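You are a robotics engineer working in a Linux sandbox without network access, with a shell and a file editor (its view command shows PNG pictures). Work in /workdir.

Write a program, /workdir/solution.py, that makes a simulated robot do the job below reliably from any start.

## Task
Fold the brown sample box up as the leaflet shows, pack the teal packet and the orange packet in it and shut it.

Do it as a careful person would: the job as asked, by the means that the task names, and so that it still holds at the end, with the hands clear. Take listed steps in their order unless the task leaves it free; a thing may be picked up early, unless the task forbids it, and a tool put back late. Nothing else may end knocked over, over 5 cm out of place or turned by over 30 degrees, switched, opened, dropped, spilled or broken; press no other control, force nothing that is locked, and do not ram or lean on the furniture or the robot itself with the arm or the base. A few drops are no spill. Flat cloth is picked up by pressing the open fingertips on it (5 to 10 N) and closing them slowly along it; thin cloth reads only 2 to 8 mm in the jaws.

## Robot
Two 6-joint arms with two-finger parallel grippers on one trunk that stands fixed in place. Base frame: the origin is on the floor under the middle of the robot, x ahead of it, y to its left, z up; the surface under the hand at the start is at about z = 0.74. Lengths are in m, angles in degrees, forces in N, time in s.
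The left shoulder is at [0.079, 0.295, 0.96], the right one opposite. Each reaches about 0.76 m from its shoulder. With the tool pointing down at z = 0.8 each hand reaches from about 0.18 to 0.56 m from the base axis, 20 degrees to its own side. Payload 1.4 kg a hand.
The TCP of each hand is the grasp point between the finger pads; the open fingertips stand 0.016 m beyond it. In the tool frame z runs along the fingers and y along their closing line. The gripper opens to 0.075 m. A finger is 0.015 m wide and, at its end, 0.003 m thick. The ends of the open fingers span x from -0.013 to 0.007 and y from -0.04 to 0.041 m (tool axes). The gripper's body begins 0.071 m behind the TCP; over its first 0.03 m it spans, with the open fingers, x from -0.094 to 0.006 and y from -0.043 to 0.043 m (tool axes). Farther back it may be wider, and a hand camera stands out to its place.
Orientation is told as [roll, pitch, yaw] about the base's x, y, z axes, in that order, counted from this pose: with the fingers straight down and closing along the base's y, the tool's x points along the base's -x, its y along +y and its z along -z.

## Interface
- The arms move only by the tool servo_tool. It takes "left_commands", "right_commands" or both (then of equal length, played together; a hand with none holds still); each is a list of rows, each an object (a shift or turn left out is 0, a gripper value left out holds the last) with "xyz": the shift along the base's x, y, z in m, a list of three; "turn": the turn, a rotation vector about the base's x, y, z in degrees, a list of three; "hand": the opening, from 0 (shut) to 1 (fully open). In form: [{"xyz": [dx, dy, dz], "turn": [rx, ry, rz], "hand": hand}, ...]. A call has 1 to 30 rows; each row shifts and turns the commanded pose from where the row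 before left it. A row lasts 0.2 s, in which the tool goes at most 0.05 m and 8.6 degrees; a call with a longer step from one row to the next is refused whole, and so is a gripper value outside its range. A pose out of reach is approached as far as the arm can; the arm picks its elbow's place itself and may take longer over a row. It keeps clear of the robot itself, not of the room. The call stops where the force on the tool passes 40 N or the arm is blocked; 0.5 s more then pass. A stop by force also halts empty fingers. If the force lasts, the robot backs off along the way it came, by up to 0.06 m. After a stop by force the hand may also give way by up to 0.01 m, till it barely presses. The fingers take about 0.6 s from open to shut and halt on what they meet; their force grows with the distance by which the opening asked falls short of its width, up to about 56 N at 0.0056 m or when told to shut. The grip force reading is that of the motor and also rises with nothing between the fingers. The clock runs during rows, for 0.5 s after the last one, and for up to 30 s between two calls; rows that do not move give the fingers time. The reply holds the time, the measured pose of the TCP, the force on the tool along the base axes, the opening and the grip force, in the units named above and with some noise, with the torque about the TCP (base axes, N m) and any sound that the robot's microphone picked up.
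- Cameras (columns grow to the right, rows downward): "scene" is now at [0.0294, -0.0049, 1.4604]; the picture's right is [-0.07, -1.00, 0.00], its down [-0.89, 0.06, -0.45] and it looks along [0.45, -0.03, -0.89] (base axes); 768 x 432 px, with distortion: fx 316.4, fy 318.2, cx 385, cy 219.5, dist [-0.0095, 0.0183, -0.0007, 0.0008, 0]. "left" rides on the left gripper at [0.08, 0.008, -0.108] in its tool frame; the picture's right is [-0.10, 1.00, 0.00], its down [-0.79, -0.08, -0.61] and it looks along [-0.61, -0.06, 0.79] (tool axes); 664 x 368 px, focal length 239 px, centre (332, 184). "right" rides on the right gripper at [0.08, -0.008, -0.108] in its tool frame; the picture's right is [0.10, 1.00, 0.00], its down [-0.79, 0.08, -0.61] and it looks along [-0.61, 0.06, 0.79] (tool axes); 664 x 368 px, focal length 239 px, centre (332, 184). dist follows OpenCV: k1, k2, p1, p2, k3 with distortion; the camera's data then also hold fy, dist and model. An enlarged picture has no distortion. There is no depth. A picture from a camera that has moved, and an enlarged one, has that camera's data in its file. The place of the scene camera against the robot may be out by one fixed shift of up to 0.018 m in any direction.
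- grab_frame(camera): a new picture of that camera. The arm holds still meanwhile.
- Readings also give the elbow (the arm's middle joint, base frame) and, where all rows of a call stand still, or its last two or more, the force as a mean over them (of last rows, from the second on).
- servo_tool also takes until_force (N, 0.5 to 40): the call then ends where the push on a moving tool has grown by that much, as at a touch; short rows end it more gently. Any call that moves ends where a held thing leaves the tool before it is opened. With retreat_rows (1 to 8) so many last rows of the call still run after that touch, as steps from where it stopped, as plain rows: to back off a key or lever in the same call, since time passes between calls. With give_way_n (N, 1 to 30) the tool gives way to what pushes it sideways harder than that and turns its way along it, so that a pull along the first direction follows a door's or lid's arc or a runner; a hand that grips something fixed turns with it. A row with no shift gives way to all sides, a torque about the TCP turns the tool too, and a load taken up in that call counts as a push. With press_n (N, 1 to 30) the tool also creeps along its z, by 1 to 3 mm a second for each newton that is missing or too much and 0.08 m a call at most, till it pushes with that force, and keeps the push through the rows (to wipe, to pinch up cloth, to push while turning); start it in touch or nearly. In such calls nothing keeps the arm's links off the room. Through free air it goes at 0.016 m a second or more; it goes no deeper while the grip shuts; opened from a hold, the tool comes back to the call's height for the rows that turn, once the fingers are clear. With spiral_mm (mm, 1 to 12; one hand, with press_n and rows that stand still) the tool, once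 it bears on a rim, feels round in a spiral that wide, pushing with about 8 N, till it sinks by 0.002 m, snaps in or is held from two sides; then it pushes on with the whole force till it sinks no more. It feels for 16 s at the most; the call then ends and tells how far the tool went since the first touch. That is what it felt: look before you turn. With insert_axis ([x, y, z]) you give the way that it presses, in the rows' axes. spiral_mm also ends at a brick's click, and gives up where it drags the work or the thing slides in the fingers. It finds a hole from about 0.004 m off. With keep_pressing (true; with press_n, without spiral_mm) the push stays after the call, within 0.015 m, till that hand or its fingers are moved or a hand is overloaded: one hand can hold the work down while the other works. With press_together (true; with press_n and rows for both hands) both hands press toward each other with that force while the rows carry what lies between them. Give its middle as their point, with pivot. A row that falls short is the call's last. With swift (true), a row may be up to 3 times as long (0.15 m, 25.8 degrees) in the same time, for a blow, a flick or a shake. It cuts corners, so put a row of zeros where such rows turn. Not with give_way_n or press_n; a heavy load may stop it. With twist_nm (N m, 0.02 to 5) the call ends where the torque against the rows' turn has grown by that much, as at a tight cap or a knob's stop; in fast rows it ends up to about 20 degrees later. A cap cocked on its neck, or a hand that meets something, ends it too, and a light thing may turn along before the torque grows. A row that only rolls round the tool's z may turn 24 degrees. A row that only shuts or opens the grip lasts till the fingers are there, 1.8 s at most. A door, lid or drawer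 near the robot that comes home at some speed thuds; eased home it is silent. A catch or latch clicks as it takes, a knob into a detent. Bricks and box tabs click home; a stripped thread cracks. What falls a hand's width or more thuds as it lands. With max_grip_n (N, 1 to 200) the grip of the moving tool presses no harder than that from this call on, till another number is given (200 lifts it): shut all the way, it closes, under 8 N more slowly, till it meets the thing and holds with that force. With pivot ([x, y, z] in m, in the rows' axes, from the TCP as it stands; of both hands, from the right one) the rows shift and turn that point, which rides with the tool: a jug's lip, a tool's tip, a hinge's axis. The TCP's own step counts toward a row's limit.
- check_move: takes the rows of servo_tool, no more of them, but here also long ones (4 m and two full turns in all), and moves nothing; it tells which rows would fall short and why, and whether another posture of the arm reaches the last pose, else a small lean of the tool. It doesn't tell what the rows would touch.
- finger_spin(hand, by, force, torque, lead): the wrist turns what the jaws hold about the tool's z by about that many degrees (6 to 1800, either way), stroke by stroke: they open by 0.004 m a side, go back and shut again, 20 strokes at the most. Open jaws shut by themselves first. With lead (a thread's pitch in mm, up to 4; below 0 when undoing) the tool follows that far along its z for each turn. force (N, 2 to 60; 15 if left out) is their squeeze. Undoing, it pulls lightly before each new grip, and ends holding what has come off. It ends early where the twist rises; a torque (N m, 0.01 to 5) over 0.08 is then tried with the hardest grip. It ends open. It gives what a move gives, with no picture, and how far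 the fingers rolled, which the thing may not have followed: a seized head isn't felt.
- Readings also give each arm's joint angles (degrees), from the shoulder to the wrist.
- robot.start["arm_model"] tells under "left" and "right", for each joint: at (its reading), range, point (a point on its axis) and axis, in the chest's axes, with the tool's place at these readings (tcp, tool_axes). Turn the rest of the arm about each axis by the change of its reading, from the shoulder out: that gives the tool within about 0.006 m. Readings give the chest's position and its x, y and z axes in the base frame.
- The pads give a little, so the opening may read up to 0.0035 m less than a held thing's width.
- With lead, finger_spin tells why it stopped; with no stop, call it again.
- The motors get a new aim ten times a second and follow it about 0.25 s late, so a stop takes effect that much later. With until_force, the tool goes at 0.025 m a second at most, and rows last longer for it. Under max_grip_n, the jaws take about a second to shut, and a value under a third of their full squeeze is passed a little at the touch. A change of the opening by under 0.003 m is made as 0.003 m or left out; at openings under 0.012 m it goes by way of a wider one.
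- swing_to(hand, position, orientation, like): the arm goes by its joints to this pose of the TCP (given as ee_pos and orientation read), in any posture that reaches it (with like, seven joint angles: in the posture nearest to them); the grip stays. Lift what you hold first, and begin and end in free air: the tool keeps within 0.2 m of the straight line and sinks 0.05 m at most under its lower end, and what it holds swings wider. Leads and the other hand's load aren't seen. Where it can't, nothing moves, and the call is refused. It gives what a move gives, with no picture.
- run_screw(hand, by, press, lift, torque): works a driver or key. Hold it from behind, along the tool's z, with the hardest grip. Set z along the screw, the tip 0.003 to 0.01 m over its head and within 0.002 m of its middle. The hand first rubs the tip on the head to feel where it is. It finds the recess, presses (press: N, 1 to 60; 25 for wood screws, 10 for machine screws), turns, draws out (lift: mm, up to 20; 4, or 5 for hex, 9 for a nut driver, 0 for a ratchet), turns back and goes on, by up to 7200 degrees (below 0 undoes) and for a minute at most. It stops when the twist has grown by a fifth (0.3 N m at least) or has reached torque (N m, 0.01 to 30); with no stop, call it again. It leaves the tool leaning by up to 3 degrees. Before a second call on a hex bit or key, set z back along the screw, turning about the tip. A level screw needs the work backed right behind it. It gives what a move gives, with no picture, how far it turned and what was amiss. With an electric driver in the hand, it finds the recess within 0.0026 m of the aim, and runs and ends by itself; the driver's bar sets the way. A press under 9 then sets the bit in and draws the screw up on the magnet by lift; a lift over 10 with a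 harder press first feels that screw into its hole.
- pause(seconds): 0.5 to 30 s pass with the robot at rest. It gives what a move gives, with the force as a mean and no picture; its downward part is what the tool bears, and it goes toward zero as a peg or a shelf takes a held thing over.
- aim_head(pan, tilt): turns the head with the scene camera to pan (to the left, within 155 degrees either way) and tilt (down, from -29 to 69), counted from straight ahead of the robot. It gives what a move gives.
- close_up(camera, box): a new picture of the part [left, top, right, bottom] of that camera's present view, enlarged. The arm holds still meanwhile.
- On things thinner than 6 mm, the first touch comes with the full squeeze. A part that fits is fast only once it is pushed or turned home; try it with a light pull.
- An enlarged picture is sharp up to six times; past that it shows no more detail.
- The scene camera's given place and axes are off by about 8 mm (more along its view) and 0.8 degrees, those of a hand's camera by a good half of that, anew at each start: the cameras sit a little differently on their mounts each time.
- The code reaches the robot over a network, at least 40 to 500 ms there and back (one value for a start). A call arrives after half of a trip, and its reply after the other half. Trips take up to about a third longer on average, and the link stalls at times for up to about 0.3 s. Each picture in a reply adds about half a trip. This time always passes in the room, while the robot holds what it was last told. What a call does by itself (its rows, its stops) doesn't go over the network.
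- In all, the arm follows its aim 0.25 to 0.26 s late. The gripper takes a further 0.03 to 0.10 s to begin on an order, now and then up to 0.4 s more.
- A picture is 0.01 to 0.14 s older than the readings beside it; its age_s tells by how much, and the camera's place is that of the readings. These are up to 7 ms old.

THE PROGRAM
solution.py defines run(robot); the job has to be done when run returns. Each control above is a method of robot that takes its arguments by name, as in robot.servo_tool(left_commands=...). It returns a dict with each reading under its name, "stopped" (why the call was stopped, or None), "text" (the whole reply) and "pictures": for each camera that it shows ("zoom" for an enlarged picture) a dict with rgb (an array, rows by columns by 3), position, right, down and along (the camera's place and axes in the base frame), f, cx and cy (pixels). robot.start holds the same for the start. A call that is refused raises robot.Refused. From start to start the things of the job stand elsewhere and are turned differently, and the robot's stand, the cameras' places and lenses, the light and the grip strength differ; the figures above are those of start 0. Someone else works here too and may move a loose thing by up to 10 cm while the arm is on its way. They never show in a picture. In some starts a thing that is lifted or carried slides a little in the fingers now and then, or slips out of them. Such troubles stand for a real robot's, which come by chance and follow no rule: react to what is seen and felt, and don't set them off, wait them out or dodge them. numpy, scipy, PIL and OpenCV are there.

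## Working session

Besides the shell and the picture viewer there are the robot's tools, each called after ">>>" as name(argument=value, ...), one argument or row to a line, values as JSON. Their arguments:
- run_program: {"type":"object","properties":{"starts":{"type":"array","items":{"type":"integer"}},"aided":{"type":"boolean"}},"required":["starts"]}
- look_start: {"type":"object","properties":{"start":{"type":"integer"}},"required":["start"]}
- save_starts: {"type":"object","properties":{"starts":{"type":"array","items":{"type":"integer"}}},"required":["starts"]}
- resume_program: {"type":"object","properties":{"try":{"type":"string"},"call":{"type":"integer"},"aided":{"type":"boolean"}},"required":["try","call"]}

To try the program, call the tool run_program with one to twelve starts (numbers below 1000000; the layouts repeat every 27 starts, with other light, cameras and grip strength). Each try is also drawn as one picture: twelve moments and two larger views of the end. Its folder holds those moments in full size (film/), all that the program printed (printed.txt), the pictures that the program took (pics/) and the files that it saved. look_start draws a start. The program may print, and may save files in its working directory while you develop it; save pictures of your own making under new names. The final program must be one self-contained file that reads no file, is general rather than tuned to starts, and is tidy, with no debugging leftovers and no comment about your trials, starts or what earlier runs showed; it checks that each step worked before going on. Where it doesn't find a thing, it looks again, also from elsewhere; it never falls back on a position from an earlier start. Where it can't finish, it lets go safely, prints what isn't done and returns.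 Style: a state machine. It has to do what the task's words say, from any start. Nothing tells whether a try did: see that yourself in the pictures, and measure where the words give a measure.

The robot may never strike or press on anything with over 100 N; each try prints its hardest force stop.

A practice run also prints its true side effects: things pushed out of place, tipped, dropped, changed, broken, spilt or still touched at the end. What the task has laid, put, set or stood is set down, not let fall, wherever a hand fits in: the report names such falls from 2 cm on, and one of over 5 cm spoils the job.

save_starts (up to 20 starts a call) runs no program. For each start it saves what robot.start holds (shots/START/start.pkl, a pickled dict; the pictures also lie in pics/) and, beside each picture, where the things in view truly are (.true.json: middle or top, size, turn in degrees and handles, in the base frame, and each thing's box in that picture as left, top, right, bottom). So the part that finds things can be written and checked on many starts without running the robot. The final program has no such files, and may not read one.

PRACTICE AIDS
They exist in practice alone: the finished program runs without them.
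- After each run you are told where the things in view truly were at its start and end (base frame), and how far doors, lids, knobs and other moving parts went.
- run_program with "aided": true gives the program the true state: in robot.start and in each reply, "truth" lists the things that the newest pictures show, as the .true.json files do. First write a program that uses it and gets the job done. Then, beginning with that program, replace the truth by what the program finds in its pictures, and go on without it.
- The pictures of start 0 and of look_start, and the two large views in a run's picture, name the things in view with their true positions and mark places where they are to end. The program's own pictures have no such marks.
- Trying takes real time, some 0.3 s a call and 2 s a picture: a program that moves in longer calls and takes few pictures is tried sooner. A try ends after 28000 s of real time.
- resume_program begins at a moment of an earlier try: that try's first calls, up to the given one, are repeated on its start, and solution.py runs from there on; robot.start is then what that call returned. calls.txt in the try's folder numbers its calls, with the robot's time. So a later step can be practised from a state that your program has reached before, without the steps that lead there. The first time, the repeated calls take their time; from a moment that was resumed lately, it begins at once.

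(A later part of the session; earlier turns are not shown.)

```bash
cd /workdir; cat src/a_head.py src/b_arm.py src/c_model.py
```

```text
import itertools
import math
import re
from collections import Counter
from contextlib import suppress

import cv2
import numpy as np
from scipy.optimize import least_squares
from scipy.spatial import ConvexHull, cKDTree
from scipy.spatial.distance import cdist
from scipy.spatial.transform import Rotation

ACROSS, ALONG, UP = np.eye(3)
TABLE = 0.74
MM = 0.001


class Trouble(Exception):
    """A step did not go as planned."""


# ---------------------------------------------------------------- geometry

def unit(v):
    v = np.asarray(v, float)
    return v / np.linalg.norm(v)


def capped(v, most):
    return v * min(1.0, most / (np.linalg.norm(v) + 1e-9))


def twist(vector):
    return cv2.Rodrigues(np.array(vector, float))[0]


def twist_of(R):
    return Rotation.from_matrix(R).as_rotvec()


def turn(axis, degrees):
    return twist(unit(axis) * np.radians(degrees))


def heading(v):
    return np.degrees(np.arctan2(v[1], v[0]))


def toward(degrees):
    return turn(UP, degrees)[:, 0]


def wrap(degrees):
    return (degrees + 180.0) % 360.0 - 180.0


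def axes(z, y):
    """Tool axes with the fingers along z, closing as nearly along y as can be."""
    z = unit(z)
    y = unit(y - z * (z @ np.asarray(y, float)))
    return np.column_stack([np.cross(y, z), y, z])


def steps(start, end, size):
    """Even steps of at most that size, with both ends."""
    return np.linspace(start, end, 1 + max(1, math.ceil(np.abs(np.subtract(end, start)).max() / size)))


class Pose:
    """A place with axes, or the rigid motion that leads there."""

    def __init__(self, p=(0, 0, 0), R=np.eye(3)):
        self.p, self.R = np.array(p, float), np.array(R, float)

    @classmethod
    def about(cls, point, axis, degrees):
        R = turn(axis, degrees)
        return cls(point - R @ point, R)

    def __call__(self, points):
        return np.asarray(points) @ self.R.T + self.p

    def __matmul__(self, other):
        return Pose(self(other.p), self.R @ other.R)

    def __add__(self, shift):
        return Pose(self.p + shift, self.R)

    def inverse(self):
        return Pose(-self.p @ self.R, self.R.T)

    def back(self, distance):
        return self + -distance * self.R[:, 2]

    def apart(self, other):
        """Distance (m) and angle (degrees) to another pose."""
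        cosine = ((self.R * other.R).sum() - 1) / 2
        return np.linalg.norm(self.p - other.p), math.degrees(math.acos(min(1.0, max(-1.0, cosine))))

    def line_to(self, other, size=8 * MM):
        """Poses along the straight way to another, without this one."""
        distance, angle = self.apart(other)
        spin = twist_of(other.R @ self.R.T)
        return [Pose(self.p + (other.p - self.p) * t, twist(spin * t) @ self.R)
                for t in steps(0, 1, 1 / max(distance / size, angle / 4, 1))[1:]]


# ---------------------------------------------------------------- the arms

UPPER_ARM, FOREARM, WRIST, ELBOW_SET = 0.264, 0.25225, 0.074, 103.755
WRIST_IN_TOOL = np.array([-0.044, 0.0, -0.16625])
LOWEST = np.array([-120, -88, 14, -88, -88, -118.0])
HIGHEST = np.array([120, 118, 175, 88, 88, 118.0])
INSIDE = np.array([0.5, 0.5, 11, 0.5, 0.5, 0.5])
DRAWING_IN = np.array([0, -0.49, 1, -0.51, 0, 0])
FRICTION_LAG = np.array([0.25, 0.85, 0.55, 0.5, 0.5, 0.35])
GREATEST_LAG = 2.8
LINK_RADII = np.array([42, 46, 60, 72, 56, 46, 42, 42, 50, 44, 36, 40, 40]) * MM
BALL = np.array([unit(v) for v in itertools.product((-1, 0, 1), repeat=3) if any(v)])
TIP = 16 * MM
WIDE = 75 * MM


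class Solid:
    """A convex piece of the hand, from rectangles (z, x from, x to, y from, y to) in mm along the tool."""

    def __init__(self, *sections):
        self.corners = np.array([[x, y, z] for z, x0, x1, y0, y1 in sections
                                 for x in (x0, x1) for y in (y0, y1)]) * MM
        self.planes = np.unique(ConvexHull(self.corners).equations.round(6), axis=0)
        self.skin = np.unique(np.vstack([steps(a, b, 12 * MM) for a, b in itertools.combinations(self.corners, 2)
                                         if (np.abs(np.array([a, b]) @ self.planes[:, :3].T + self.planes[:, 3])
                                             < 1e-5).all(0).sum() > 1]).round(4), axis=0)

    def gap(self, points):
        return (self.planes[:, :3] @ points.T + self.planes[:, 3:]).max(0).min(initial=1.0)


FINGER = [Solid((16, -5, 7, 0, 3), (-19, -38, 7, 0, 15.7)), Solid((-19, -38, 7, 0, 15.7), (-71, -94, 7, 0, 35))]
BODY = [Solid((-71, -94, 6, -43, 43), (-101, -94, 6, -43, 43)),
        Solid((-101, -94, -12, -31, 31), (-118, -94, -12, -31, 31)),
        Solid((-118, -75, -13, -31, 31), (-200, -75, -13, -31, 31)),
        Solid((-90, 62, 100, -24, 24), (-130, 62, 100, -24, 24)),
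        Solid((-105, -13, 70, -16, 16), (-130, -13, 70, -16, 16))]
FINGER_SKIN, BODY_SKIN = (np.vstack([solid.skin for solid in solids]) for solids in (FINGER, BODY))


def hand_skin(pose, opening):
    finger = FINGER_SKIN + [0, opening / 2, 0]
    return pose(np.vstack([finger, finger * [1, -1, 1], BODY_SKIN]))


def hand_gaps(pose, opening, points):
    """How far the points keep from the fingers and from the rest of the hand."""
    local = (points - pose.p) @ pose.R
    local = local[(np.abs(local - [0, 0, -0.09]) < [0.14, 0.11, 0.15]).all(1)]
    beside = np.column_stack([local[:, 0], np.abs(local[:, 1]) - opening / 2, local[:, 2]])
    return min(solid.gap(beside) for solid in FINGER), min(solid.gap(local) for solid in BODY)


def tips_at(point, R):
    """The tool pose that has the middle of the fingertips at the point."""
    return Pose(point, R).back(TIP)


def spare(joints):
    """Degrees left to the nearest joint limit, or millimetres to a stretch at which forces read far too high."""
    if joints is None:
        return -99.0
    return min((joints - LOWEST).min(), (HIGHEST - joints).min(), 64.5 * math.radians(joints[2] - LOWEST[2]) ** 2 - 3.5)


def bounded(joints):
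    """These joints brought inside their limits, with the arm drawn in if it is stretched."""
    return np.clip(joints + max(0.0, (LOWEST + INSIDE - joints)[2]) * DRAWING_IN, LOWEST + INSIDE, HIGHEST - INSIDE)


def rows_between(start, end):
    shift, spin = end.p - start.p, np.degrees(twist_of(end.R @ start.R.T))
    count = 1 + int(max(np.linalg.norm(shift) / 0.048, np.linalg.norm(spin) / 8.4))
    return [{"xyz": (shift / count).tolist(), "turn": (spin / count).tolist()} for _ in range(count)]


class Arm:
    """One arm: its kinematics, the errors found in its readings, and what it was last told.

    Joints (degrees) are azimuth, shoulder, elbow, wrist pitch, wrist side and roll, as they read.
    Poses are true ones unless they are called read.
    """

    def __init__(self, name, reply):
        self.name = name
        self.side = 1 if name == "left" else -1
        self.foot = np.array([0.06, 0.3 * self.side, 0.96])
        self.errors, self.drift = np.zeros(6), np.zeros(6)
        self.mount = Pose()
        self.edges = np.array([-FRICTION_LAG, FRICTION_LAG])
        self.take(reply)
        self.opening = min(self.width, WIDE)
        self.holds = False
        self.forget_aim()

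    def take(self, reply):
        turned = Rotation.from_euler("xyz", reply[self.name + "_orientation"], degrees=True).as_matrix()
        self.read = Pose(reply[self.name + "_ee_pos"], turned @ np.diag([-1.0, 1.0, -1.0]))
        self.joints = self.solve(self.read, stretch=True)
        self.pose = self.pose_of(self.joints)
        self.width = reply[self.name + "_gripper_width"]

    def forget_aim(self):
        self.aim, self.wanted, self.way = self.read, self.joints, np.zeros(6)

    @property
    def goal(self):
        return self.pose_of(self.wanted)

    def chain(self, joints):
        """Elbow, end of the forearm, wrist centre and tool pose."""
        azimuth, shoulder, elbow, pitch, side, roll = np.radians(joints)
        ahead = np.array([math.cos(azimuth), math.sin(azimuth), 0.0])
        left = np.array([-ahead[1], ahead[0], 0.0])

        def rising(angle):
            return ahead * math.cos(angle) + UP * math.sin(angle)

        slope = math.pi / 2 - shoulder - elbow - pitch
        first = self.foot + 0.02 * ahead + UPPER_ARM * rising(math.pi / 2 - shoulder)
        second = first + FOREARM * rising(math.radians(ELBOW_SET) - shoulder - elbow)
        centre = second + WRIST * rising(slope)
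        z = rising(slope) * math.cos(side) + left * math.sin(side)
        x, y = rising(slope - math.pi / 2), left * math.cos(side) - rising(slope) * math.sin(side)
        R = np.array([x * math.cos(roll) + y * math.sin(roll), y * math.cos(roll) - x * math.sin(roll), z]).T
        return first, second, centre, Pose(centre - R @ WRIST_IN_TOOL, R)

    def solve(self, pose, stretch=False):
        """The joints for a read pose, or None where it is too far."""
        w = pose(WRIST_IN_TOOL) - self.foot
        azimuth = math.atan2(w[1], w[0])
        ahead = np.array([math.cos(azimuth), math.sin(azimuth), 0.0])
        x, y, z = pose.R.T
        side = math.asin(min(1.0, max(-1.0, z[1] * ahead[0] - z[0] * ahead[1])))
        slope = math.atan2(z[2], z @ ahead)
        slope -= 2 * math.pi * (slope > math.pi / 2)
        out, high = w @ ahead - 0.02 - WRIST * math.cos(slope), w[2] - WRIST * math.sin(slope)
        span = math.hypot(out, high)
        cosine = (UPPER_ARM ** 2 + span ** 2 - FOREARM ** 2) / (2 * UPPER_ARM * span)
        if cosine > 1 and not stretch:
            return None
        upper = math.atan2(high, out) + math.acos(min(1.0, cosine))
        fore = math.atan2(high - UPPER_ARM * math.sin(upper), out - UPPER_ARM * math.cos(upper))
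        plain = ahead * math.sin(slope) - UP * math.cos(slope)
        set_off = math.radians(ELBOW_SET - 90)
        return np.degrees([azimuth, math.pi / 2 - upper, set_off + upper - fore, fore - set_off - slope, side,
                           math.atan2(-y @ plain, x @ plain)])

    def pose_of(self, joints):
        return self.chain(joints + self.errors + self.drift)[3]

    def joints_for(self, pose, stretch=False):
        joints = self.solve(pose, stretch)
        return None if joints is None else joints - self.errors - self.drift

    def drifted(self, drift):
        """Note by how much the joints are off, in this posture, beyond their usual errors."""
        self.drift = drift
        self.pose = self.pose_of(self.joints)

    def play_of(self, point):
        """The shift of a point that rides on the tool, and the tool's turn, for a degree of each joint."""
        motions = [self.pose_of(self.joints + joint) @ self.pose.inverse() for joint in np.eye(6)]
        return np.transpose([[*(motion(point) - point), *twist_of(motion.R)] for motion in motions])

    def path_through(self, poses, tolerance=0.015):
        """The joints along straight lines through the poses, or as near to them as the arm gets."""
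        poses = [self.goal, *poses]
        poses = [pose for a, b in zip(poses, poses[1:]) for pose in a.line_to(b)]
        path = [bounded(self.joints_for(pose, stretch=True)) for pose in poses]
        if any(self.pose_of(joints).apart(pose)[0] > tolerance for joints, pose in zip(path, poses)):
            raise Trouble(f"the {self.name} arm cannot reach that far")
        return path

    def links(self, joints):
        """Points along the middle of the arm, from above the elbow to the motor that stands out from the wrist."""
        elbow, end, centre, _ = self.chain(joints + self.errors + self.drift)
        square = turn(toward(joints[0] + 90), -90)
        knee = elbow + (end - elbow) * 0.14 + square @ (end - elbow) * 0.17
        motor = centre + square @ (centre - end)
        return np.vstack([np.linspace(self.foot, elbow, 6)[3:], np.linspace(knee, end, 6),
                          np.linspace(end, centre, 3)[1:], np.linspace(centre, motor, 3)[1:]])

    def bodies(self, joints, opening):
        """The hand and forearm, each convex piece as a set of points."""
        fingers = [(solid.skin + [0, opening / 2, 0]) * [1, s, 1] for solid in FINGER for s in (1, -1)]
        pose, balls = self.pose_of(joints), self.links(joints)[:, None] + LINK_RADII[:, None, None] * BALL
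        return [pose(piece) for piece in fingers + [solid.skin for solid in BODY]] + list(np.hstack([balls[1:], balls[:-1]]))

    def rows_to(self, joints):
        """The rows (mostly one) that bring the arm to these joints, led ahead by what friction holds back."""
        self.way = np.clip(self.way + (joints - self.wanted) / 0.15, -1, 1)
        self.wanted = joints
        lead = self.edges.mean(0) + self.way * (self.edges[1] - self.edges[0]) / 2
        before, self.aim = self.aim, self.chain(np.clip(joints + lead, LOWEST, HIGHEST))[3]
        return rows_between(before, self.aim)

    def rows_back(self, rest):
        """After a stop: the rows to where the rest of the rows begin, and that rest."""
        aim = self.aim
        for row in rest[::-1]:
            aim = Pose(aim.p - row["xyz"], twist(-np.radians(row["turn"])) @ aim.R)
        return rows_between(self.read, aim) + rest

    def learn_lag(self):
        """In free air: note how far each joint stopped short, and turn those that went too far."""
        lag = self.solve(self.aim, stretch=True) - self.joints
        if np.abs(lag).max() > GREATEST_LAG:
            lag = lag * GREATEST_LAG / np.abs(lag).max() / 2
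            self.aim = self.chain(self.joints + lag)[3]
        for edge, sign in zip(self.edges, (-1, 1)):
            sliding = self.way * sign > 0.9
            edge[sliding] = np.clip(lag, sign * FRICTION_LAG - 1.2, sign * FRICTION_LAG + 1.2)[sliding]
        short = self.wanted - self.joints
        self.way = np.where(np.abs(short) > 0.07, np.sign(short), 0.8 * self.way)

# ---------------------------------------------------------------- the carton

HALF = 1.5 * MM


class Panel:
    """One flat part of the blank. Its outline (mm) starts and ends at its hinge."""

    def __init__(self, parent, outward, outline):
        self.parent = parent
        self.outline = np.array([[x, y, 0.0] for x, y in outline]) * MM
        self.pivot = (self.outline[0] + self.outline[-1]) / 2
        self.outward = np.array([*outward, 0.0])
        self.axis = np.cross(self.outward, UP)
        hull = cv2.convexHull(np.float32(outline))[:, 0] * MM
        along = np.roll(hull, -1, 0) - hull
        self.normals = along[:, ::-1] * [1, -1] / np.linalg.norm(along, axis=1)[:, None]
        self.offsets = (self.normals * hull).sum(1)
        low, high = self.outline.min(0), self.outline.max(0)
        grid = np.array([[x, y, 0.0] for x in steps(low[0], high[0], 7 * MM) for y in steps(low[1], high[1], 7 * MM)])
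        rim = [steps(a, b, 5 * MM) for a, b in zip(self.outline, self.outline[1:])]
        self.dots = np.vstack([grid[self.covers(grid, -MM)], *rim])

    def covers(self, flat, rim=0.0):
        return (flat[:, :2] @ self.normals.T - self.offsets).max(1) < rim


def blank():
    """The blank with x to its right, y toward the lid and the middle of the base at the origin."""
    def even(half):
        return half + [(-x, y) for x, y in half[::-1]]

    panels = {"base": Panel(None, (0, 0), even([(71.5, -61.5), (71.5, 61.5)]))}
    for s, tag in ((1, "+"), (-1, "-")):
        def sided(points):
            return [(s * x, y) for x, y in points]

        side = "side" + tag
        panels[side] = Panel("base", (s, 0), sided([(71.5, -58.3), (118.5, -58.3), (118.5, 58.3), (71.5, 58.3)]))
        panels["front ear" + tag] = Panel(side, (0, -1), sided(
            [(74.1, -58.3), (74.1, -117.6), (106.5, -117.6), (116.8, -98), (116.8, -58.3)]))
        panels["back ear" + tag] = Panel(side, (0, 1), sided(
            [(74.1, 58.3), (74.1, 114), (106.8, 114), (116.8, 94), (116.8, 58.3)]))
    panels["front"] = Panel("base", (0, -1), even([(72.6, -61.5), (72.6, -109.6)]))
    panels["top"] = Panel("front", (0, -1), even([(68.3, -109.6), (68.3, -116.5)]))
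    panels["inner"] = Panel("top", (0, -1), even(
        [(65.3, -116.5), (65.3, -161.5), (56, -161.5), (54, -164.5), (23.5, -164.5), (21.5, -161.5)]))
    panels["back"] = Panel("base", (0, 1), even([(71.1, 61.5), (71.1, 109.6)]))
    panels["lid"] = Panel("back", (0, 1), even([(67.2, 109.6), (67.2, 222.7)]))
    panels["flap"] = Panel("lid", (0, 1), even([(61.5, 222.7), (50.6, 262.3)]))
    for s, tag in ((1, "+"), (-1, "-")):
        panels["wing" + tag] = Panel("lid", (s, 0), [(s * x, y) for x, y in [
            (67.2, 115.8), (74.2, 117.4), (83.2, 123.4), (93.3, 136.4), (106.5, 160.5), (106.5, 200.7), (67.2, 216)]])
    return panels


PANELS = blank()
NAMES = list(PANELS)
HINGES = NAMES[1:]
SIDES, WINGS = ["side+", "side-"], ["wing+", "wing-"]
EARS = ["back ear-", "back ear+", "front ear-", "front ear+"]
SLOTS = [np.array([[s * 20.7, -57, 0], [s * 57, -57, 0], [s * 57, -52.4, 0], [s * 20.7, -52.4, 0]]) * MM
         for s in (1, -1)]


def carried_by(name):
    """The panel and all that hangs on it."""
    found = [name]
    for other in NAMES:
        if PANELS[other].parent in found:
            found.append(other)
    return found


class Carton:
    """Where the base lies and how far (degrees) each crease is folded."""

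    def __init__(self, pose, angles=None):
        self.pose = pose
        self.angles = {**dict.fromkeys(HINGES, 0.0), **(angles or {})}
        self.frames = {"base": pose}
        for name in HINGES:
            panel = PANELS[name]
            self.frames[name] = self.frames[panel.parent] @ Pose.about(panel.pivot, panel.axis, self.angles[name])

    @classmethod
    def lying(cls, x, y, yaw, angles=None):
        return cls(Pose([x, y, TABLE + HALF], turn(UP, yaw)), angles)

    @property
    def yaw(self):
        return heading(self.pose.R[:, 0])

    @property
    def tilt(self):
        return math.degrees(math.acos(min(1.0, self.pose.R[2, 2])))

    @property
    def gape(self):
        """How far (degrees) the lid stands above the level of the base."""
        return 180 - self.angles["back"] - self.angles["lid"]

    def bent(self, angles):
        return Carton(self.pose, {**self.angles, **angles})

    def moved(self, motion):
        return Carton(motion @ self.pose, self.angles)

    def at(self, x, y, z=0.0):
        return self.on("base", x, y, z)

    def on(self, name, x, y, z=0.0):
        """The place in the room of a point (mm) given on the flat blank."""
        return self.frames[name](np.array([x, y, z]) * MM)

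    def hinge(self, name):
        """The middle and the axis of a crease in the room."""
        return self.frames[name](PANELS[name].pivot), self.frames[name].R @ PANELS[name].axis

    def corners(self, names=NAMES):
        return np.vstack([self.frames[n](PANELS[n].outline) for n in names])

    def dots(self, names=NAMES):
        return np.vstack([self.frames[n](PANELS[n].dots) for n in names])

    def pitched(self, y, degrees):
        """Tipped about the line across the blank at y (mm); above 0 the front rises."""
        return self.moved(Pose.about(self.at(0, y), -self.pose.R[:, 0], degrees))

    def laid(self):
        return Carton.lying(*self.pose.p[:2], self.yaw, self.angles)

    def resting(self, tipped):
        """On the table with its back crease where it is: on its base, or tipped onto its back wall."""
        flat = self.laid()
        flat = flat.moved(Pose((self.at(0, 61.5) - flat.at(0, 61.5)) * [1, 1, 0]))
        return flat.pitched(61.5, self.angles["back"]) if tipped else flat


def between(start, end, share=1.0, size=20.0):
    """Cartons along the way from one to another, some millimetres or degrees apart."""
    spin = twist_of(end.pose.R @ start.pose.R.T)
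    a, b = (np.array(list(carton.angles.values())) for carton in (start, end))
    distance, angle = start.pose.apart(end.pose)
    span = max(distance / MM / 2, angle, np.abs(b - a).max(), 1.0)
    return [Carton(Pose(start.pose.p + (end.pose.p - start.pose.p) * t, twist(spin * t) @ start.pose.R),
                   dict(zip(HINGES, a + (b - a) * t))) for t in steps(0, share, size / span)]


def through(cartons, size=20.0):
    return cartons[:1] + [c for a, b in zip(cartons, cartons[1:]) for c in between(a, b, size=size)[1:]]
```

```bash
cd /workdir; cat src/f_rig.py
```

```text
# ---------------------------------------------------------------- keeping clear

TRUNK = np.array([[x, y, z] for x in (-0.1, 0.145) for y in (-0.36, 0.36) for z in (0.86, 0.9)])
TRUNK_FRONT = 0.165
ROOMY = 0.02
ELBOW_ROOM = 0.012
NOTHING = np.zeros((0, 3))


class Obstacles:
    """The table, the robot's trunk, a cloud of points on the things and one on the other arm."""

    def __init__(self, corner, points=NOTHING, rival=NOTHING):
        self.corner, self.points, self.rival = corner, points, rival

    def plus(self, *clouds):
        return Obstacles(self.corner, np.vstack([self.points, *clouds]), self.rival)

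    def beside(self, arm, postures, opening):
        """With that arm in each of these postures."""
        bodies = [body for joints in postures for body in arm.bodies(joints, opening)]
        return Obstacles(self.corner, self.points, np.vstack([self.rival, *bodies]))

    def above_table(self, points):
        return np.max([points[:, 2] - TABLE, self.corner[0] - points[:, 0], self.corner[1] - points[:, 1]], axis=0)

    def gaps(self, arm, joints, opening):
        """How far the fingers, and the rest of the arm, keep clear."""
        pose, links = arm.pose_of(joints), arm.links(joints)
        skin = hand_skin(pose, opening)
        fixed = np.minimum(self.above_table(skin), skin[:, 0] - TRUNK_FRONT)
        count = 2 * len(FINGER_SKIN)
        beyond = np.minimum(self.above_table(links), (links - TRUNK[-1])[:, ::2].max(1)) - LINK_RADII
        found = [(fixed[:count].min(), min(fixed[count:].min(), beyond.min()))]
        for points, room in ((self.points, 0.0), (self.rival, ELBOW_ROOM)):
            fingers, body = hand_gaps(pose, opening, points)
            found.append((fingers - room, min(body, (cdist(points, links) - LINK_RADII).min(initial=1.0)) - room))
        return np.min(found, axis=0)

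    def gap(self, arm, joints, opening):
        return min(self.gaps(arm, joints, opening))


def route(arm, goal, obstacles, opening):
    """A path of joints from where the arm is to the goal that keeps clear of the obstacles."""
    ends = [(arm.pose_of(q), obstacles.gap(arm, q, opening)) for q in (arm.wanted, goal)]
    rng = np.random.default_rng(0)

    def clear(joints, care):
        pose = arm.pose_of(joints)
        needed = min(care * ROOMY, *(gap - 2 * MM + care * 0.15 * max(0.0, pose.apart(end)[0] - 0.01) for end, gap in ends))
        return obstacles.gap(arm, joints, opening) > needed

    def above(pose, joints, daring):
        lifted = arm.joints_for(pose.back(rng.uniform(0, 0.08)) + UP * rng.uniform(0, 0.14)
                                + rng.normal(0, 0.08 * daring, 3))
        if spare(lifted) < 2:
            lifted = joints - [0, rng.uniform(4, 25), 0, 0, 0, 0]
        return bounded(lifted + rng.normal(0, 8 * daring, 6))

    found = []
    for attempt in range(1500):
        stations = [arm.wanted, goal]
        if attempt:
            stations[1:1] = [above(pose, q, min(1.0, attempt / 200)) for (pose, _), q in zip(ends, stations)]
        if attempt > 30 and attempt % 2:
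            stations.insert(2, bounded((stations[1] + stations[2]) / 2 + rng.normal([0, -20, 0, 0, 0, 0], 15)))
        path = np.vstack([steps(a, b, 1.5)[1:] for a, b in zip(stations, stations[1:])])
        if all(clear(q, np.interp(attempt, [400, 1200], [1.0, 0.4])) for q in rng.permutation(path)):
            found.append(path)
        if found and (not attempt or attempt > 400 or len(found) == 3):
            break
    if not found:
        raise Trouble(f"no free way for the {arm.name} arm")
    return min(found, key=len)


# ---------------------------------------------------------------- driving the robot

STILL = {"xyz": [0, 0, 0], "turn": [0, 0, 0]}


class Rig:
    """The robot with its two arms and three cameras, in true coordinates."""

    def __init__(self, robot):
        self.robot = robot
        self.left, self.right = self.arms = Arm("left", robot.start), Arm("right", robot.start)
        self.head_mount = Pose()
        self.greys = {}
        self.clicks = 0

    def other(self, arm):
        return self.left if arm is self.right else self.right

    def call(self, name, **arguments):
        try:
            reply = getattr(self.robot, name)(**arguments)
        except self.robot.Refused as refusal:
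            raise Trouble(f"{name} was refused: {refusal}") from None
        if "left_ee_pos" in reply:
            for arm in self.arms:
                arm.take(reply)
        self.clicks += sum(line.count("click") for line in reply["text"].splitlines() if line.startswith("heard"))
        return reply

    def play(self, rows, **options):
        """Run each arm's rows together. They go on when card that is only being pushed leaves the fingers."""
        patience = 10
        while any(rows.values()):
            count = min(30, max(map(len, rows.values())))
            reply = self.call("servo_tool", **options,
                              **{arm.name + "_commands": (own + [STILL] * count)[:count] for arm, own in rows.items()})
            why = reply["stopped"] or ("out of reach" if "out of reach" in reply["text"] else "")
            left = re.search(r"row (\d+) \((\w+) hand\): the held thing left", why)
            if left and patience and not getattr(self, left[2]).holds:
                patience -= 1
                rows = {arm: arm.rows_back(rows.get(arm, [])[int(left[1]) - 1:]) for arm in self.arms}
            elif why:
                for arm in self.arms:
                    if arm in rows:
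                        arm.forget_aim()
                    elif reply["stopped"]:
                        self.call("servo_tool", **{arm.name + "_commands": arm.rows_back([])})
                raise Trouble(f"a move was cut short ({why})")
            else:
                rows = {arm: own[count:] for arm, own in rows.items()}

    def drive(self, paths, pace=1.0, openings=None):
        """Lead each arm along its path of joints, all ending together; pace 1 is about 0.15 m a second."""
        paths = {arm: np.vstack([arm.wanted, path]) for arm, path in paths.items()}
        lengths = {}
        for arm, path in paths.items():
            poses = [arm.pose_of(q) for q in path]
            strides = np.array([a.apart(b) for a, b in zip(poses, poses[1:])]) / [0.03, 6.0]
            strides = np.maximum(strides.max(1), np.abs(np.diff(path, axis=0)).max(1) / 7)
            lengths[arm] = np.cumsum([0, *(strides + 1e-6)])
        count = math.ceil(max(length[-1] for length in lengths.values()) / pace)
        rows = {}
        for arm, path in paths.items():
            marks = np.linspace(0, lengths[arm][-1], count + 1)[1:]
            stations = np.column_stack([np.interp(marks, lengths[arm], joint) for joint in path.T])
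            rows[arm] = [row for q in stations for row in arm.rows_to(q)]
            if openings and openings.get(arm, arm.opening) != arm.opening:
                widths = steps(arm.opening, openings[arm], 6 * MM)
                for row, width in zip(np.linspace(0, len(rows[arm]) - 1, len(widths)).astype(int), widths):
                    rows[arm][row]["hand"] = width / WIDE
                arm.opening = openings[arm]
        self.play(rows)

    def follow(self, arm, poses, pace=0.5):
        """Lead the tool in straight lines through the poses."""
        self.drive({arm: arm.path_through(poses)}, pace)

    def together(self, keys, pace=0.25):
        """Lead each tool straight to its pose and opening."""
        self.drive({arm: arm.path_through([pose]) for arm, (pose, _) in keys.items()}, pace,
                   {arm: opening for arm, (_, opening) in keys.items()})

    def settle(self, arm, within=1.0 * MM):
        """Take out what the arm, in free air, has fallen short of its goal."""
        for tolerance in [within] * 4 + [within + 2 * MM] * 4:
            distance, angle = arm.pose.apart(arm.goal)
            if distance < tolerance and angle < 700 * tolerance:
                break
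            arm.learn_lag()
            self.play({arm: arm.rows_to(arm.wanted)})

    def insist(self, arm, poses, ways=np.eye(3), most=0.03, within=2.5 * MM):
        """Get through the poses against what resists in these directions, aiming at most so far beyond them."""
        lead, ways = np.zeros(3), np.array(ways)
        for pose in poses:
            for _ in range(4):
                self.drive({arm: arm.path_through([pose + lead], most + 0.015)}, 0.3)
                short, before = ways @ (pose.p - arm.pose.p) @ ways, lead
                lead = capped(lead + capped(1.2 * short, 0.012), most)
                if np.linalg.norm(short) < within or np.linalg.norm(lead - before) < 2 * MM:
                    break

    def grip(self, arm, opening, **options):
        arm.opening, arm.holds = opening, False
        self.play({arm: [{**STILL, "hand": opening / WIDE}, STILL]}, **options)

    def hold(self, arm, force, width, tolerance):
        """Shut the fingers; tells whether they now hold something of that width."""
        self.grip(arm, 0.0, max_grip_n=force)
        arm.holds = abs(arm.width - width) < tolerance
        return arm.holds

    def squeeze(self, arm, opening, force):
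        """Close the fingers on something that gives, till they have come to rest."""
        self.grip(arm, opening, max_grip_n=force)
        for _ in range(6):
            before = arm.width
            self.wait(1)
            if before - arm.width < 0.3 * MM:
                break

    def wait(self, seconds):
        for part in np.diff(steps(0, seconds, 30)):
            self.call("pause", seconds=float(part))

    def swing(self, arm, joints):
        """Go by the robot's own joint move, which also sets what the motors are told."""
        pose = arm.chain(joints)[3]
        orientation = Rotation.from_matrix(pose.R @ np.diag([-1.0, 1.0, -1.0])).as_euler("xyz", degrees=True)
        self.call("swing_to", hand=arm.name, position=pose.p.tolist(), orientation=orientation.tolist())
        arm.aim, arm.wanted, arm.way = pose, joints, np.zeros(6)

    def view(self, camera, box=None):
        """A new picture with its camera put in its true place."""
        if box is None:
            picture = self.call("grab_frame", camera=camera)["pictures"][camera]
        else:
            picture = self.call("close_up", camera=camera, box=[int(v) for v in box])["pictures"]["zoom"]
        view = View(picture, self.greys.get(camera, (0.0, 0.05)))
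        self.greys.setdefault(camera, view.grey)
        view.arm = next((arm for arm in self.arms if arm.name == camera), None)
        view.given = view.arm.read.inverse() @ view.camera if view.arm else view.camera
        view.joints = view.arm.joints if view.arm else None
        view.place(self.camera_of(view))
        if view.arm:
            view.play = view.arm.play_of(view.position)
        own = len(FINGER) * 2 + 1
        view.hide_behind([TRUNK] + [body for arm in self.arms
                                    for body in arm.bodies(arm.joints, arm.width)[:own if arm is view.arm else None]])
        return view

    def camera_of(self, view):
        if view.arm is None:
            return view.given @ self.head_mount
        return view.arm.pose_of(view.joints) @ view.given @ view.arm.mount


class Calibration:
    """Finds the errors of the joints' readings and of the cameras' mounts from views of the blank lying still."""

    ARM_DOUBT = [1.0, 2.0, 2.0, 3.0, 3.0, 3.0] + [0.004] * 3 + [0.01] * 3
    DOUBT = np.array(2 * ARM_DOUBT + [0.009] * 3 + [0.012] * 3 + [0.05, 0.05, 10.0])
    SLACK = np.diag([0.7 * MM] * 3 + [0.003] * 3) ** 2

    def __init__(self, rig, carton):
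        self.rig, self.first, self.carton = rig, carton, carton
        self.state = np.zeros(len(self.DOUBT))
        self.sightings = {}

    def put(self, state):
        values = state * self.DOUBT
        for arm, own in zip(self.rig.arms, (values[:12], values[12:24])):
            arm.errors, arm.mount = own[:6], Pose(own[6:9], twist(own[9:]))
        self.rig.head_mount = Pose(values[24:27], twist(values[27:30]))
        return Pose(self.first.pose.p + [*values[30:32], 0], turn(UP, values[32]) @ self.first.pose.R)

    def misfit(self, state):
        blank, misses = self.put(state), []
        for view, (camera, seen, weight) in self.sightings.items():
            expected = camera @ self.rig.camera_of(view).inverse() @ blank
            miss = weight @ np.concatenate([expected.p - seen.p, cv2.Rodrigues(expected.R @ seen.R.T)[0][:, 0]])
            misses.append(miss / (1 + miss @ miss / 40) ** 0.35)
        return np.concatenate([state, *misses])

    def sight(self, view, reaches):
        """Fit the blank in one view; tells whether it was found there."""
        view.place(self.rig.camera_of(view))
        fit = max((Fit(self.carton, [view], {"shift": 0.02, "turn": 5}, r) for r in (reaches, (4, 3, 2, 1.5, 1.5))),
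                  key=lambda fit: fit.match)
        self.sightings.pop(view, None)
        if fit.match > 0.2 and fit.count > 25:
            weight = np.linalg.cholesky(np.linalg.inv(fit.covariance[:6, :6] + self.SLACK)).T
            self.sightings[view] = view.camera, fit.carton.pose, weight
        return view in self.sightings

    def solve(self):
        self.state = least_squares(self.misfit, self.state, method="lm", xtol=1e-4, ftol=1e-5).x
        self.carton = Carton(self.put(self.state))
```

```bash
cd /workdir; cat src/g_plan.py; cat src/h_work.py | head -130
```

```text
# ---------------------------------------------------------------- choosing grips

PINCHED = 3 * MM
AJAR = 34 * MM
RUN_UP = 0.045
HOVER = 12


class Pinch:
    """The fingers on both faces of a panel, with their tips out (mm) from its crease and along it from its middle.

    They point at the crease but for the lean (degrees); flip tells which way round the hand is.
    """

    def __init__(self, arm, name, out, along, lean, flip):
        panel = PANELS[name]
        self.arm, self.name, self.choice = arm, name, (out, int(along), int(lean), flip)
        pointing = panel.axis * math.sin(math.radians(lean)) - panel.outward * math.cos(math.radians(lean))
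        self.local = tips_at(panel.pivot + (panel.outward * out + panel.axis * along) * MM, axes(pointing, flip * UP))

    def on(self, carton):
        return carton.frames[self.name] @ self.local

    def entry(self, standing, first):
        """The pose for the first carton, shifted so that the panel, as it stands, lies midway between the fingers."""
        pose = self.on(first)
        return pose + pose.R[:, 1] * (pose.R[:, 1] @ (self.on(standing).p - pose.p))

    def sweep(self, standing, plan):
        """The joints by which the arm takes this pinch and leads the carton through the plan."""
        poses = [self.entry(standing, plan[0]).back(RUN_UP)] + [self.on(carton) for carton in through(plan, 25)]
        return [joints for joints in map(self.arm.joints_for, poses) if joints is not None]

    def clear_of(self, carton):
        """The points of the carton that these fingers must not touch."""
        flat = [n for n in carried_by(self.name) if n == self.name or abs(carton.angles[n]) < 12]
        return carton.dots([n for n in NAMES if n not in flat])


def pinches(arm, name, outs, alongs, leans):
    return [Pinch(arm, name, *choice) for choice in itertools.product(outs, alongs, leans, (1, -1))]


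class Stroke:
    """A way for the fingertips over a thing.

    Each key holds their x, y and z (mm) in its frame, their tilt about its x (degrees) and their opening (mm).
    """

    def __init__(self, arm, keys, R):
        self.arm, self.keys, self.R = arm, keys, R

    def on(self, frame):
        return [(frame @ tips_at(np.array([x, y, z]) * MM, turn(ACROSS, tilt) @ self.R), opening * MM)
                for x, y, z, tilt, opening in self.keys]

    def sweep(self, frame):
        return [self.arm.joints_for(pose) for pose, _ in self.on(frame)[::1 + len(self.keys) // 8]]

    def rate(self, frame, obstacles, floor=0.0):
        return ease(self.arm, [(pose, opening, obstacles) for pose, opening in self.on(frame)], floor)


def strokes(arms, keys, leans=(0, -15, 15, -30, 30)):
    """The stroke with the fingers closing along the thing's y, by either hand, either way round and leaning sideways."""
    return [Stroke(arm, keys, turn(ALONG, lean) @ axes(-UP, flip * ALONG))
            for lean in leans for arm in arms for flip in (1, -1)]


def downward(leans):
    """Tool axes all round that lean so many degrees from straight down."""
    return [turn(toward(way), lean) @ axes(-UP, toward(spin))
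            for lean in leans for way in range(0, 360 if lean else 1, 45) for spin in range(0, 360, 45)]


def pins(arms, spots, shift=(0, 0), leans=(0, 15, 28)):
    """The ways down onto one of the spots (mm) with shut fingers, and up again after a shift."""
    return [Stroke(arm, [(x, y, z + HOVER, 0, 0), (x + shift[0], y + shift[1], z + 30, 0, 0)], R)
            for R in downward(leans) for arm in arms for x, y, z in spots]


def ease(arm, stages, floor=-9.0):
    """How safely (1 or more is ample, 0 is at a limit) the arm passes stages of pose, opening and obstacles.

    The rating is given up once it falls under the floor.
    """
    score, path = 2.0, []
    for pose, _, _ in stages:
        path.append(arm.joints_for(pose))
        score = min(score, spare(path[-1]) / 8)
        if score <= floor:
            return score
    for joints, (_, opening, obstacles) in zip(path, stages):
        fingers, body = obstacles.gaps(arm, joints, opening)
        score = min(score, (fingers - HALF) / 0.004, (body - HALF) / 0.012)
        if score <= floor:
            break
    return score


def easiest(options, rate, enough=1.2):
    """The first option rated as enough, or else the best one, with its rating."""
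    best, top = None, -1.0
    for option in options:
        score = rate(option, top)
        if score > top:
            best, top = option, score
            if top >= enough:
                break
    return best, top


def best_pinch(options, cartons, obstacles, standing=None, enough=1.2):
    """The easiest pinch that leads the carton through these states, after being taken on the standing one."""
    cartons = through(cartons, 9)
    checked = [*cartons[-1:0:-3], cartons[0]]
    during = [obstacles.plus(options[0].clear_of(carton)) for carton in checked]
    before = standing and obstacles.plus(standing.dots())
    released = cartons[-1].bent({options[0].name: min(cartons[-1].angles[options[0].name], 100)})

    def rate(pinch, floor):
        score = min(2.0, 0.5 + spare(pinch.arm.joints_for(pinch.on(released).back(RUN_UP))) / 8)
        for carton in checked + cartons:
            score = min(score, spare(pinch.arm.joints_for(pinch.on(carton))) / 8)
            if score <= floor:
                return score
        stages = [(pinch.on(carton), PINCHED, rest) for carton, rest in zip(checked, during)]
        if standing:
            entry = pinch.entry(standing, cartons[0])
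            stages += [(entry.back(way), AJAR, before) for way in (0, RUN_UP / 2, RUN_UP)]
        return min(score, ease(pinch.arm, stages, floor))

    return easiest(options, rate, enough)


def best_stroke(options, frame, obstacles, enough=1.2):
    return easiest(options, lambda stroke, floor: stroke.rate(frame, obstacles, floor), enough)


def best_helper(helps, arm, postures, opening, frame, around):
    """The easiest stroke for the other hand while this arm is in these postures."""
    return best_stroke([stroke for stroke in helps if stroke.arm is not arm], frame, around.beside(arm, postures, opening))


def best_team(leads, helps, frame, around, spared=(NOTHING, NOTHING), also=lambda lead: 2.0):
    """The easiest two strokes for the two hands at once, each clear of its own points, and their rating."""
    helpers = {}

    def rate(stroke, floor):
        score = stroke.rate(frame, around.plus(spared[0]), floor)
        if score > max(floor, 0.0):
            helpers[stroke], room = best_helper(helps, stroke.arm, stroke.sweep(frame), stroke.keys[0][4] * MM,
                                                frame, around.plus(spared[1]))
            score = min(score, room)
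        return min(score, also(stroke)) if score > max(floor, 0.0) else score

    lead, score = easiest(leads, rate, 0.9)
    return lead, helpers.get(lead), score


# ---------------------------------------------------------------- skills

CAMERA_IN_TOOL = np.array([0.08, 0.0, -0.108])
SIGHT_IN_TOOL = unit([-0.3, 0.0, 0.95])
PARKED = np.array([45.0, 10.0, 95.0, 74.0, 0.0, 5.0])
LEAN_ON = 8 * MM
PRESS_ON = 14 * MM
BEAR_DOWN = 26 * MM
GENTLY = 0.12
SLIP = 1.1
FEASIBLE = 0.15
RECOGNISED = 0.27
TABLE_TOP = [[x, y, TABLE] for x in (0.22, 0.75) for y in (-0.15, 0.42)]
LID_PARTS = carried_by("back")
SQUARE_FIRST = [0, -15, 15, -30, 30, -45, 45]
KEPT_SHARE = [0, 15, 60], [0.5, 0.565, 0.6]


class Bench:
    """What is known of the table and the things on it, and the skills that work with them."""

    def __init__(self, robot):
        self.rig = Rig(robot)
        self.left, self.right = self.rig.arms
        self.rng = np.random.default_rng(0)
        self.carton = None
        self.corner = (0.0, -1.0)
        self.things = np.zeros((0, 3))
        self.packets = {}
        self.packed = {}
        self.held = {}
        self.load = None
        self.unsure = {}
        self.overview = None

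    @property
    def locked(self):
        """Whether both tabs of the front wall have been heard to click home."""
        return self.rig.clicks >= 2

    def surroundings(self, arm=None, but=None):
        """All but the carton and the packet named; the other arm counts if this one is given."""
        clouds = [pose(PACKET_DOTS) for colour, pose in self.packets.items() if colour != but]
        found = Obstacles(self.corner, self.things).plus(*clouds)
        other = self.rig.other(arm)
        return found.beside(other, [other.joints], other.width) if arm else found

    def obstacles(self, arm):
        return self.surroundings(arm).plus(self.carton.dots())

    def travel(self, arm, goal, opening=None, obstacles=None):
        """Go through free air to a pose or to joints."""
        arm.drifted(np.zeros(6))
        joints = arm.joints_for(goal) if isinstance(goal, Pose) else goal
        if spare(joints) < 0:
            raise Trouble(f"the {arm.name} arm cannot reach there")
        opening = arm.opening if opening is None else opening
        path = route(arm, joints, obstacles or self.obstacles(arm), max(opening, arm.opening))
        self.rig.drive({arm: path}, openings={arm: opening})

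    def park(self, arm):
        self.travel(arm, PARKED * [arm.side, 1, 1, 1, 1, arm.side], WIDE)

    def lookouts(self, arm, target, obstacles, gap, count, far=0.27):
        """Joints from which the hand's camera has the target in plain sight."""
        found = []
        for _ in range(200 * count):
            R = axes(turn(toward(self.rng.uniform(0, 360)), self.rng.uniform(0, 60)) @ -UP,
                     toward(self.rng.uniform(0, 360)))
            joints = arm.joints_for(Pose(target - R @ (SIGHT_IN_TOOL * self.rng.uniform(0.18, far) + CAMERA_IN_TOOL), R))
            if spare(joints) > 6 and (R @ SIGHT_IN_TOOL)[2] < -0.55 and obstacles.gap(arm, joints, WIDE) > gap:
                found.append(joints)
                if len(found) == count:
                    break
        return found

    def stand_by(self, arm):
        """Take the hand to its own side of the carton, where its camera looks at it."""
        middle = self.carton.at(0, 0, 25)
        options = self.lookouts(arm, middle, self.obstacles(arm), 0.03, 60, far=0.33)

        def cost(joints):
            beside = (arm.side * (hand_skin(arm.pose_of(joints), WIDE) - middle)[:, 1]).min()
            return 3000 * max(0.0, 0.12 - beside) + np.abs(joints - arm.wanted).max()

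        if options:
            self.travel(arm, min(options, key=cost), WIDE)
        else:
            self.park(arm)

    def close_view(self, points):
        """An enlarged picture of these points from the scene camera."""
        pixels = self.overview.project(points)[0]
        middle, size = (pixels.max(0) + pixels.min(0)) / 2, self.overview.size
        half = min(max(((np.ptp(pixels, axis=0) + 30) / size).max(), 0.2), 1.0) * size / 2
        middle = np.clip(middle, half, size - half)
        return self.rig.view("scene", [*(middle - half), *(middle + half)])

    def look(self, **doubt):
        """Measure the carton anew, and with it how far the hands are off and where nearby packets lie."""
        views = [self.close_view(self.carton.corners())] + [self.rig.view(arm.name) for arm in self.rig.arms]
        fit = self.measure(views, doubt)
        if fit.match < RECOGNISED:
            raise Trouble("the carton does not look as it should")
        self.carton, self.unsure = fit.carton, {}
        for arm, drift in zip(self.rig.arms, fit.drifts[1:]):
            arm.drifted(drift)
        self.packets = {colour: find_packet(views[0], colour) or pose for colour, pose in self.packets.items()}

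    def measure(self, views, doubt):
        """The best fit of the carton, which may have tipped onto its back wall or off it unless it is held."""
        if any(self.held.values()) and self.carton.tilt > 5:
            return measured(self.carton, views, {"shift": 0.012, "turn": 5, **doubt})
        creeping = {name: 1.0 for name in ("back", "lid") if self.carton.angles[name] > 20}
        guesses = [self.carton] if self.held else self.postures()
        return max((measured(guess, views, {**creeping, **doubt} if guess.tilt < 5 else {**doubt, "back": 0})
                    for guess in guesses), key=lambda fit: fit.evidence)

    def postures(self):
        """The ways in which the carton can rest by itself."""
        return [self.carton.resting(tipped) for tipped in {False, 20 < self.carton.angles["back"] < 70}]

    def confirm(self, **doubt):
        """A last look from close by; returns the small motion by which the carton lies off where it was thought."""
        expected = self.carton
        self.look(**doubt)
        distance, angle = self.carton.pose.apart(expected.pose)
        if distance > 0.025 or angle > 12:
```

```bash
cd /workdir; sed -n 131,320p src/h_work.py
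```

```text
            raise Trouble("the carton has moved")
        return self.carton.laid().pose @ expected.laid().pose.inverse()

    def search(self, near):
        """Views in which to seek a thing that was last known there: from the head, then from the hands."""
        for arm in self.rig.arms:
            self.park(arm)
        yield self.close_view([near + 0.17 * toward(way) for way in range(0, 360, 90)])
        yield self.close_view(TABLE_TOP)
        for spot in [near, self.carton.at(0, 0), *(self.carton.at(*170 * toward(way)) for way in range(0, 360, 60))]:
            for arm in self.rig.arms:
                for joints in self.lookouts(arm, spot, self.obstacles(arm), 0.03, 1, far=0.35):
                    self.travel(arm, joints)
                    yield self.rig.view(arm.name)
                    self.park(arm)

    def make_way(self, arm, postures):
        """Take the other hand, if it is idle, out of the way of these postures."""
        other = self.rig.other(arm)
        swept = Obstacles(self.corner).beside(arm, postures, AJAR)
        if other not in self.held and swept.gap(other, other.joints, other.width) < 0.05:
            self.park(other)

    def take(self, pinch, plan):
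        """Close the fingers on the panel, after a last look; returns the plan fitted to where the carton lies."""
        arm = pinch.arm
        self.make_way(arm, pinch.sweep(self.carton, plan))
        self.travel(arm, pinch.entry(self.carton, plan[0]).back(RUN_UP), AJAR)
        motion = self.confirm(**{pinch.name: 3})
        plan = [carton.moved(motion) for carton in plan]
        pose = pinch.entry(self.carton, plan[0])
        self.rig.follow(arm, [pose.back(RUN_UP)])
        self.rig.settle(arm, 2 * MM)
        self.rig.follow(arm, [pose])
        self.rig.settle(arm)
        self.held[arm] = pinch
        if not self.rig.hold(arm, 200, PINCHED, 2 * MM):
            raise Trouble(f"the {arm.name} fingers did not close on the {pinch.name}")
        self.carton = plan[0]
        return plan

    def grasp(self, options, plan):
        """Take the pinch, out of these, that best leads the carton through the plan."""
        pinch, score = best_pinch(options, plan, self.surroundings(), self.carton)
        if score < FEASIBLE:
            raise Trouble(f"the {options[0].arm.name} hand has no good grip on the {options[0].name}")
        return self.take(pinch, plan)

    def lead(self, arm, *cartons, press=LEAN_ON, pace=0.6):
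        """Bring the carton by the pinched panel through these states, leaning on the table."""
        states = through([self.carton, *cartons], 8)
        poses = [self.held[arm].on(carton) + -press * UP for carton in states]
        try:
            self.rig.follow(arm, poses, pace)
        except Trouble:
            self.carton = states[np.argmin([np.dot(pose.apart(arm.pose), [500, 1]) for pose in poses])]
            raise
        self.carton = states[-1]

    def let_go(self, *arms, opening=AJAR):
        for arm in arms:
            if arm in self.held:
                if self.held.pop(arm):
                    self.rig.grip(arm, opening)
                self.withdraw(arm, -arm.goal.R[:, 2] * RUN_UP)

    def withdraw(self, arm, shift):
        """Move the tool that way from where it is, bending aside where the arm does not reach."""
        here = Pose(arm.pose.p, arm.goal.R)
        ends = [Pose(here.p + shift + aside * 0.4 * np.linalg.norm(shift) * way, turn(way, aside * angle) @ here.R)
                for aside in (0, 0.5, 1) for angle in (0, 15) for way in BALL if way @ shift > -MM]
        end, _ = easiest(ends, lambda pose, _: spare(arm.joints_for(pose)), 3.0)
        self.rig.follow(arm, [end or here])

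    def overbend(self, arm, plan, most, dwell, press=LEAN_ON):
        """Hold the pinched panel well past its place, as far as there is room, so that it springs back to there."""
        pinch, last = self.held[arm], plan[-1]
        for angle in np.arange(last.angles[pinch.name], most + 1, 2):
            if best_pinch([pinch], [plan[-1], last.bent({pinch.name: angle})], self.surroundings(arm))[1] < 0.05:
                break
            last = last.bent({pinch.name: angle})
        self.unsure = {pinch.name: 40}
        self.lead(arm, *plan[1:], last, press=press)
        if dwell:
            self.rig.wait(dwell)
        rest = last.angles[pinch.name] * np.interp(dwell, *KEPT_SHARE)
        self.lead(arm, last.bent({pinch.name: rest + 11}), press=press)
        self.lead(arm, self.carton.laid(), press=0)
        self.let_go(arm)
        self.carton = self.carton.bent({pinch.name: rest})
        self.look(**{pinch.name: 8})

    def carry(self, goal, suits=lambda carton: False):
        """Bring the carton by a side wall to that place, or to one that suits, with as many grips as it takes."""
        walls = [pinches(arm, name, [29 if self.packed else 23], [0, -25, 25], SQUARE_FIRST)
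                 for arm in (self.right, self.left) for name in SIDES if self.carton.angles[name] > 30]
        for _ in range(5):
            ways = [(options, between(self.carton, Carton(goal.pose, self.carton.angles), share))
                    for share in (1.0, 0.7, 0.4) for options in walls]
            way, _ = easiest(ways, lambda way, _: best_pinch(*way, self.surroundings(), self.carton, 0.6)[1], 0.6)
            options, plan = way or ways[-1]
            arm = options[0].arm
            self.lead(arm, *self.grasp(options, plan)[1:], press=2 * MM)
            self.let_go(arm)
            self.look()
            distance, angle = self.carton.pose.apart(goal.pose)
            if distance < 0.025 and angle < 8 or suits(self.carton):
                return
        raise Trouble("the carton could not be brought into place")

    def best_place(self, rate, yaws):
        """The nearest place on the table where the carton is rated well even if it lies a little askew."""
        rest = cKDTree(self.surroundings().points)

        def rating(place, floor):
            score = (place.dots().mean(0)[:2] - self.corner - 0.02).min() / 0.02
            if score > floor:
                swept = np.vstack([carton.dots()[::3] for carton in between(self.carton, place, size=15)[1:]])
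                score = min(score, rest.query(swept, distance_upper_bound=0.05)[0].min() / 0.02)
            for askew in (-3, 3):
                if score > max(floor, 0.0):
                    score = min(score, rate(place.moved(Pose.about(place.pose.p, UP, askew))))
            return score

        stations = itertools.product((0.38, 0.42, 0.46), self.corner[1] + steps(0.08, 0.28, 0.041), yaws)
        places = sorted((Carton.lying(*place, self.carton.angles) for place in stations),
                        key=lambda place: np.dot(place.pose.apart(self.carton.pose), [500, 1]))
        return easiest(places, rating, 0.8)

    def arrange(self, rate, yaws=range(-210, -59, 15)):
        """See that the carton lies where the next step is rated well enough."""
        for wanted in (0.65, 0.4, FEASIBLE):
            here = rate(self.carton)
            if here >= wanted:
                return
            place, score = self.best_place(rate, yaws)
            if score > max(here + 0.1, FEASIBLE):
                self.carry(place, lambda carton: rate(carton) >= wanted)
        if rate(self.carton) < FEASIBLE:
            raise Trouble("there is no place for the carton that suits the next step")

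    def prepare(self, ways, **where):
        """Arrange the carton for one of the ways, each some pinches and what gives their plan, and take hold.

        Returns the arm and the plan.
        """
        def best(carton):
            return easiest(ways, lambda way, _: best_pinch(way[0], way[1](carton), self.surroundings(), carton, 0.9)[1], 0.9)

        self.arrange(lambda carton: best(carton)[1], **where)
        options, plan_for = best(self.carton)[0] or ways[0]
        return options[0].arm, self.grasp(options, plan_for(self.carton))

    def team_up(self, team, **where):
        """Arrange the carton for the two strokes that team picks on it, and return them."""
        self.arrange(lambda carton: team(carton)[2], **where)
        return team(self.carton)[:2]

    def begin(self, stroke, frame):
        """Bring the hand to the start of a stroke."""
        self.make_way(stroke.arm, stroke.sweep(frame))
        self.travel(stroke.arm, *stroke.on(frame)[0])
        self.held[stroke.arm] = None

    def pin(self, stroke, frame, press=PRESS_ON):
        """From the start of a pin's stroke, press on the thing."""
        arm, (pose, _) = stroke.arm, stroke.on(frame)[0]
        self.rig.follow(arm, [pose])
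        self.rig.settle(arm, 2 * MM)
        self.rig.follow(arm, [pose + -(HOVER * MM + press) * UP], GENTLY)

    def slide(self, arms, frame, spots, shift, obstacles, press=PRESS_ON):
        """Push a flat thing along the table under the fingertips of one of the arms, which is returned."""
        stroke, score = best_stroke(pins(arms, spots, shift @ frame.R / MM, (0, 15, 28, 42, 55)), frame, obstacles)
        if score < FEASIBLE:
            raise Trouble("a thing that has to be moved is out of reach")
        self.begin(stroke, frame)
        self.pin(stroke, frame, press)
        self.rig.follow(stroke.arm, [stroke.arm.goal + SLIP * shift], 0.3)
        self.let_go(stroke.arm)
        return stroke.arm
```

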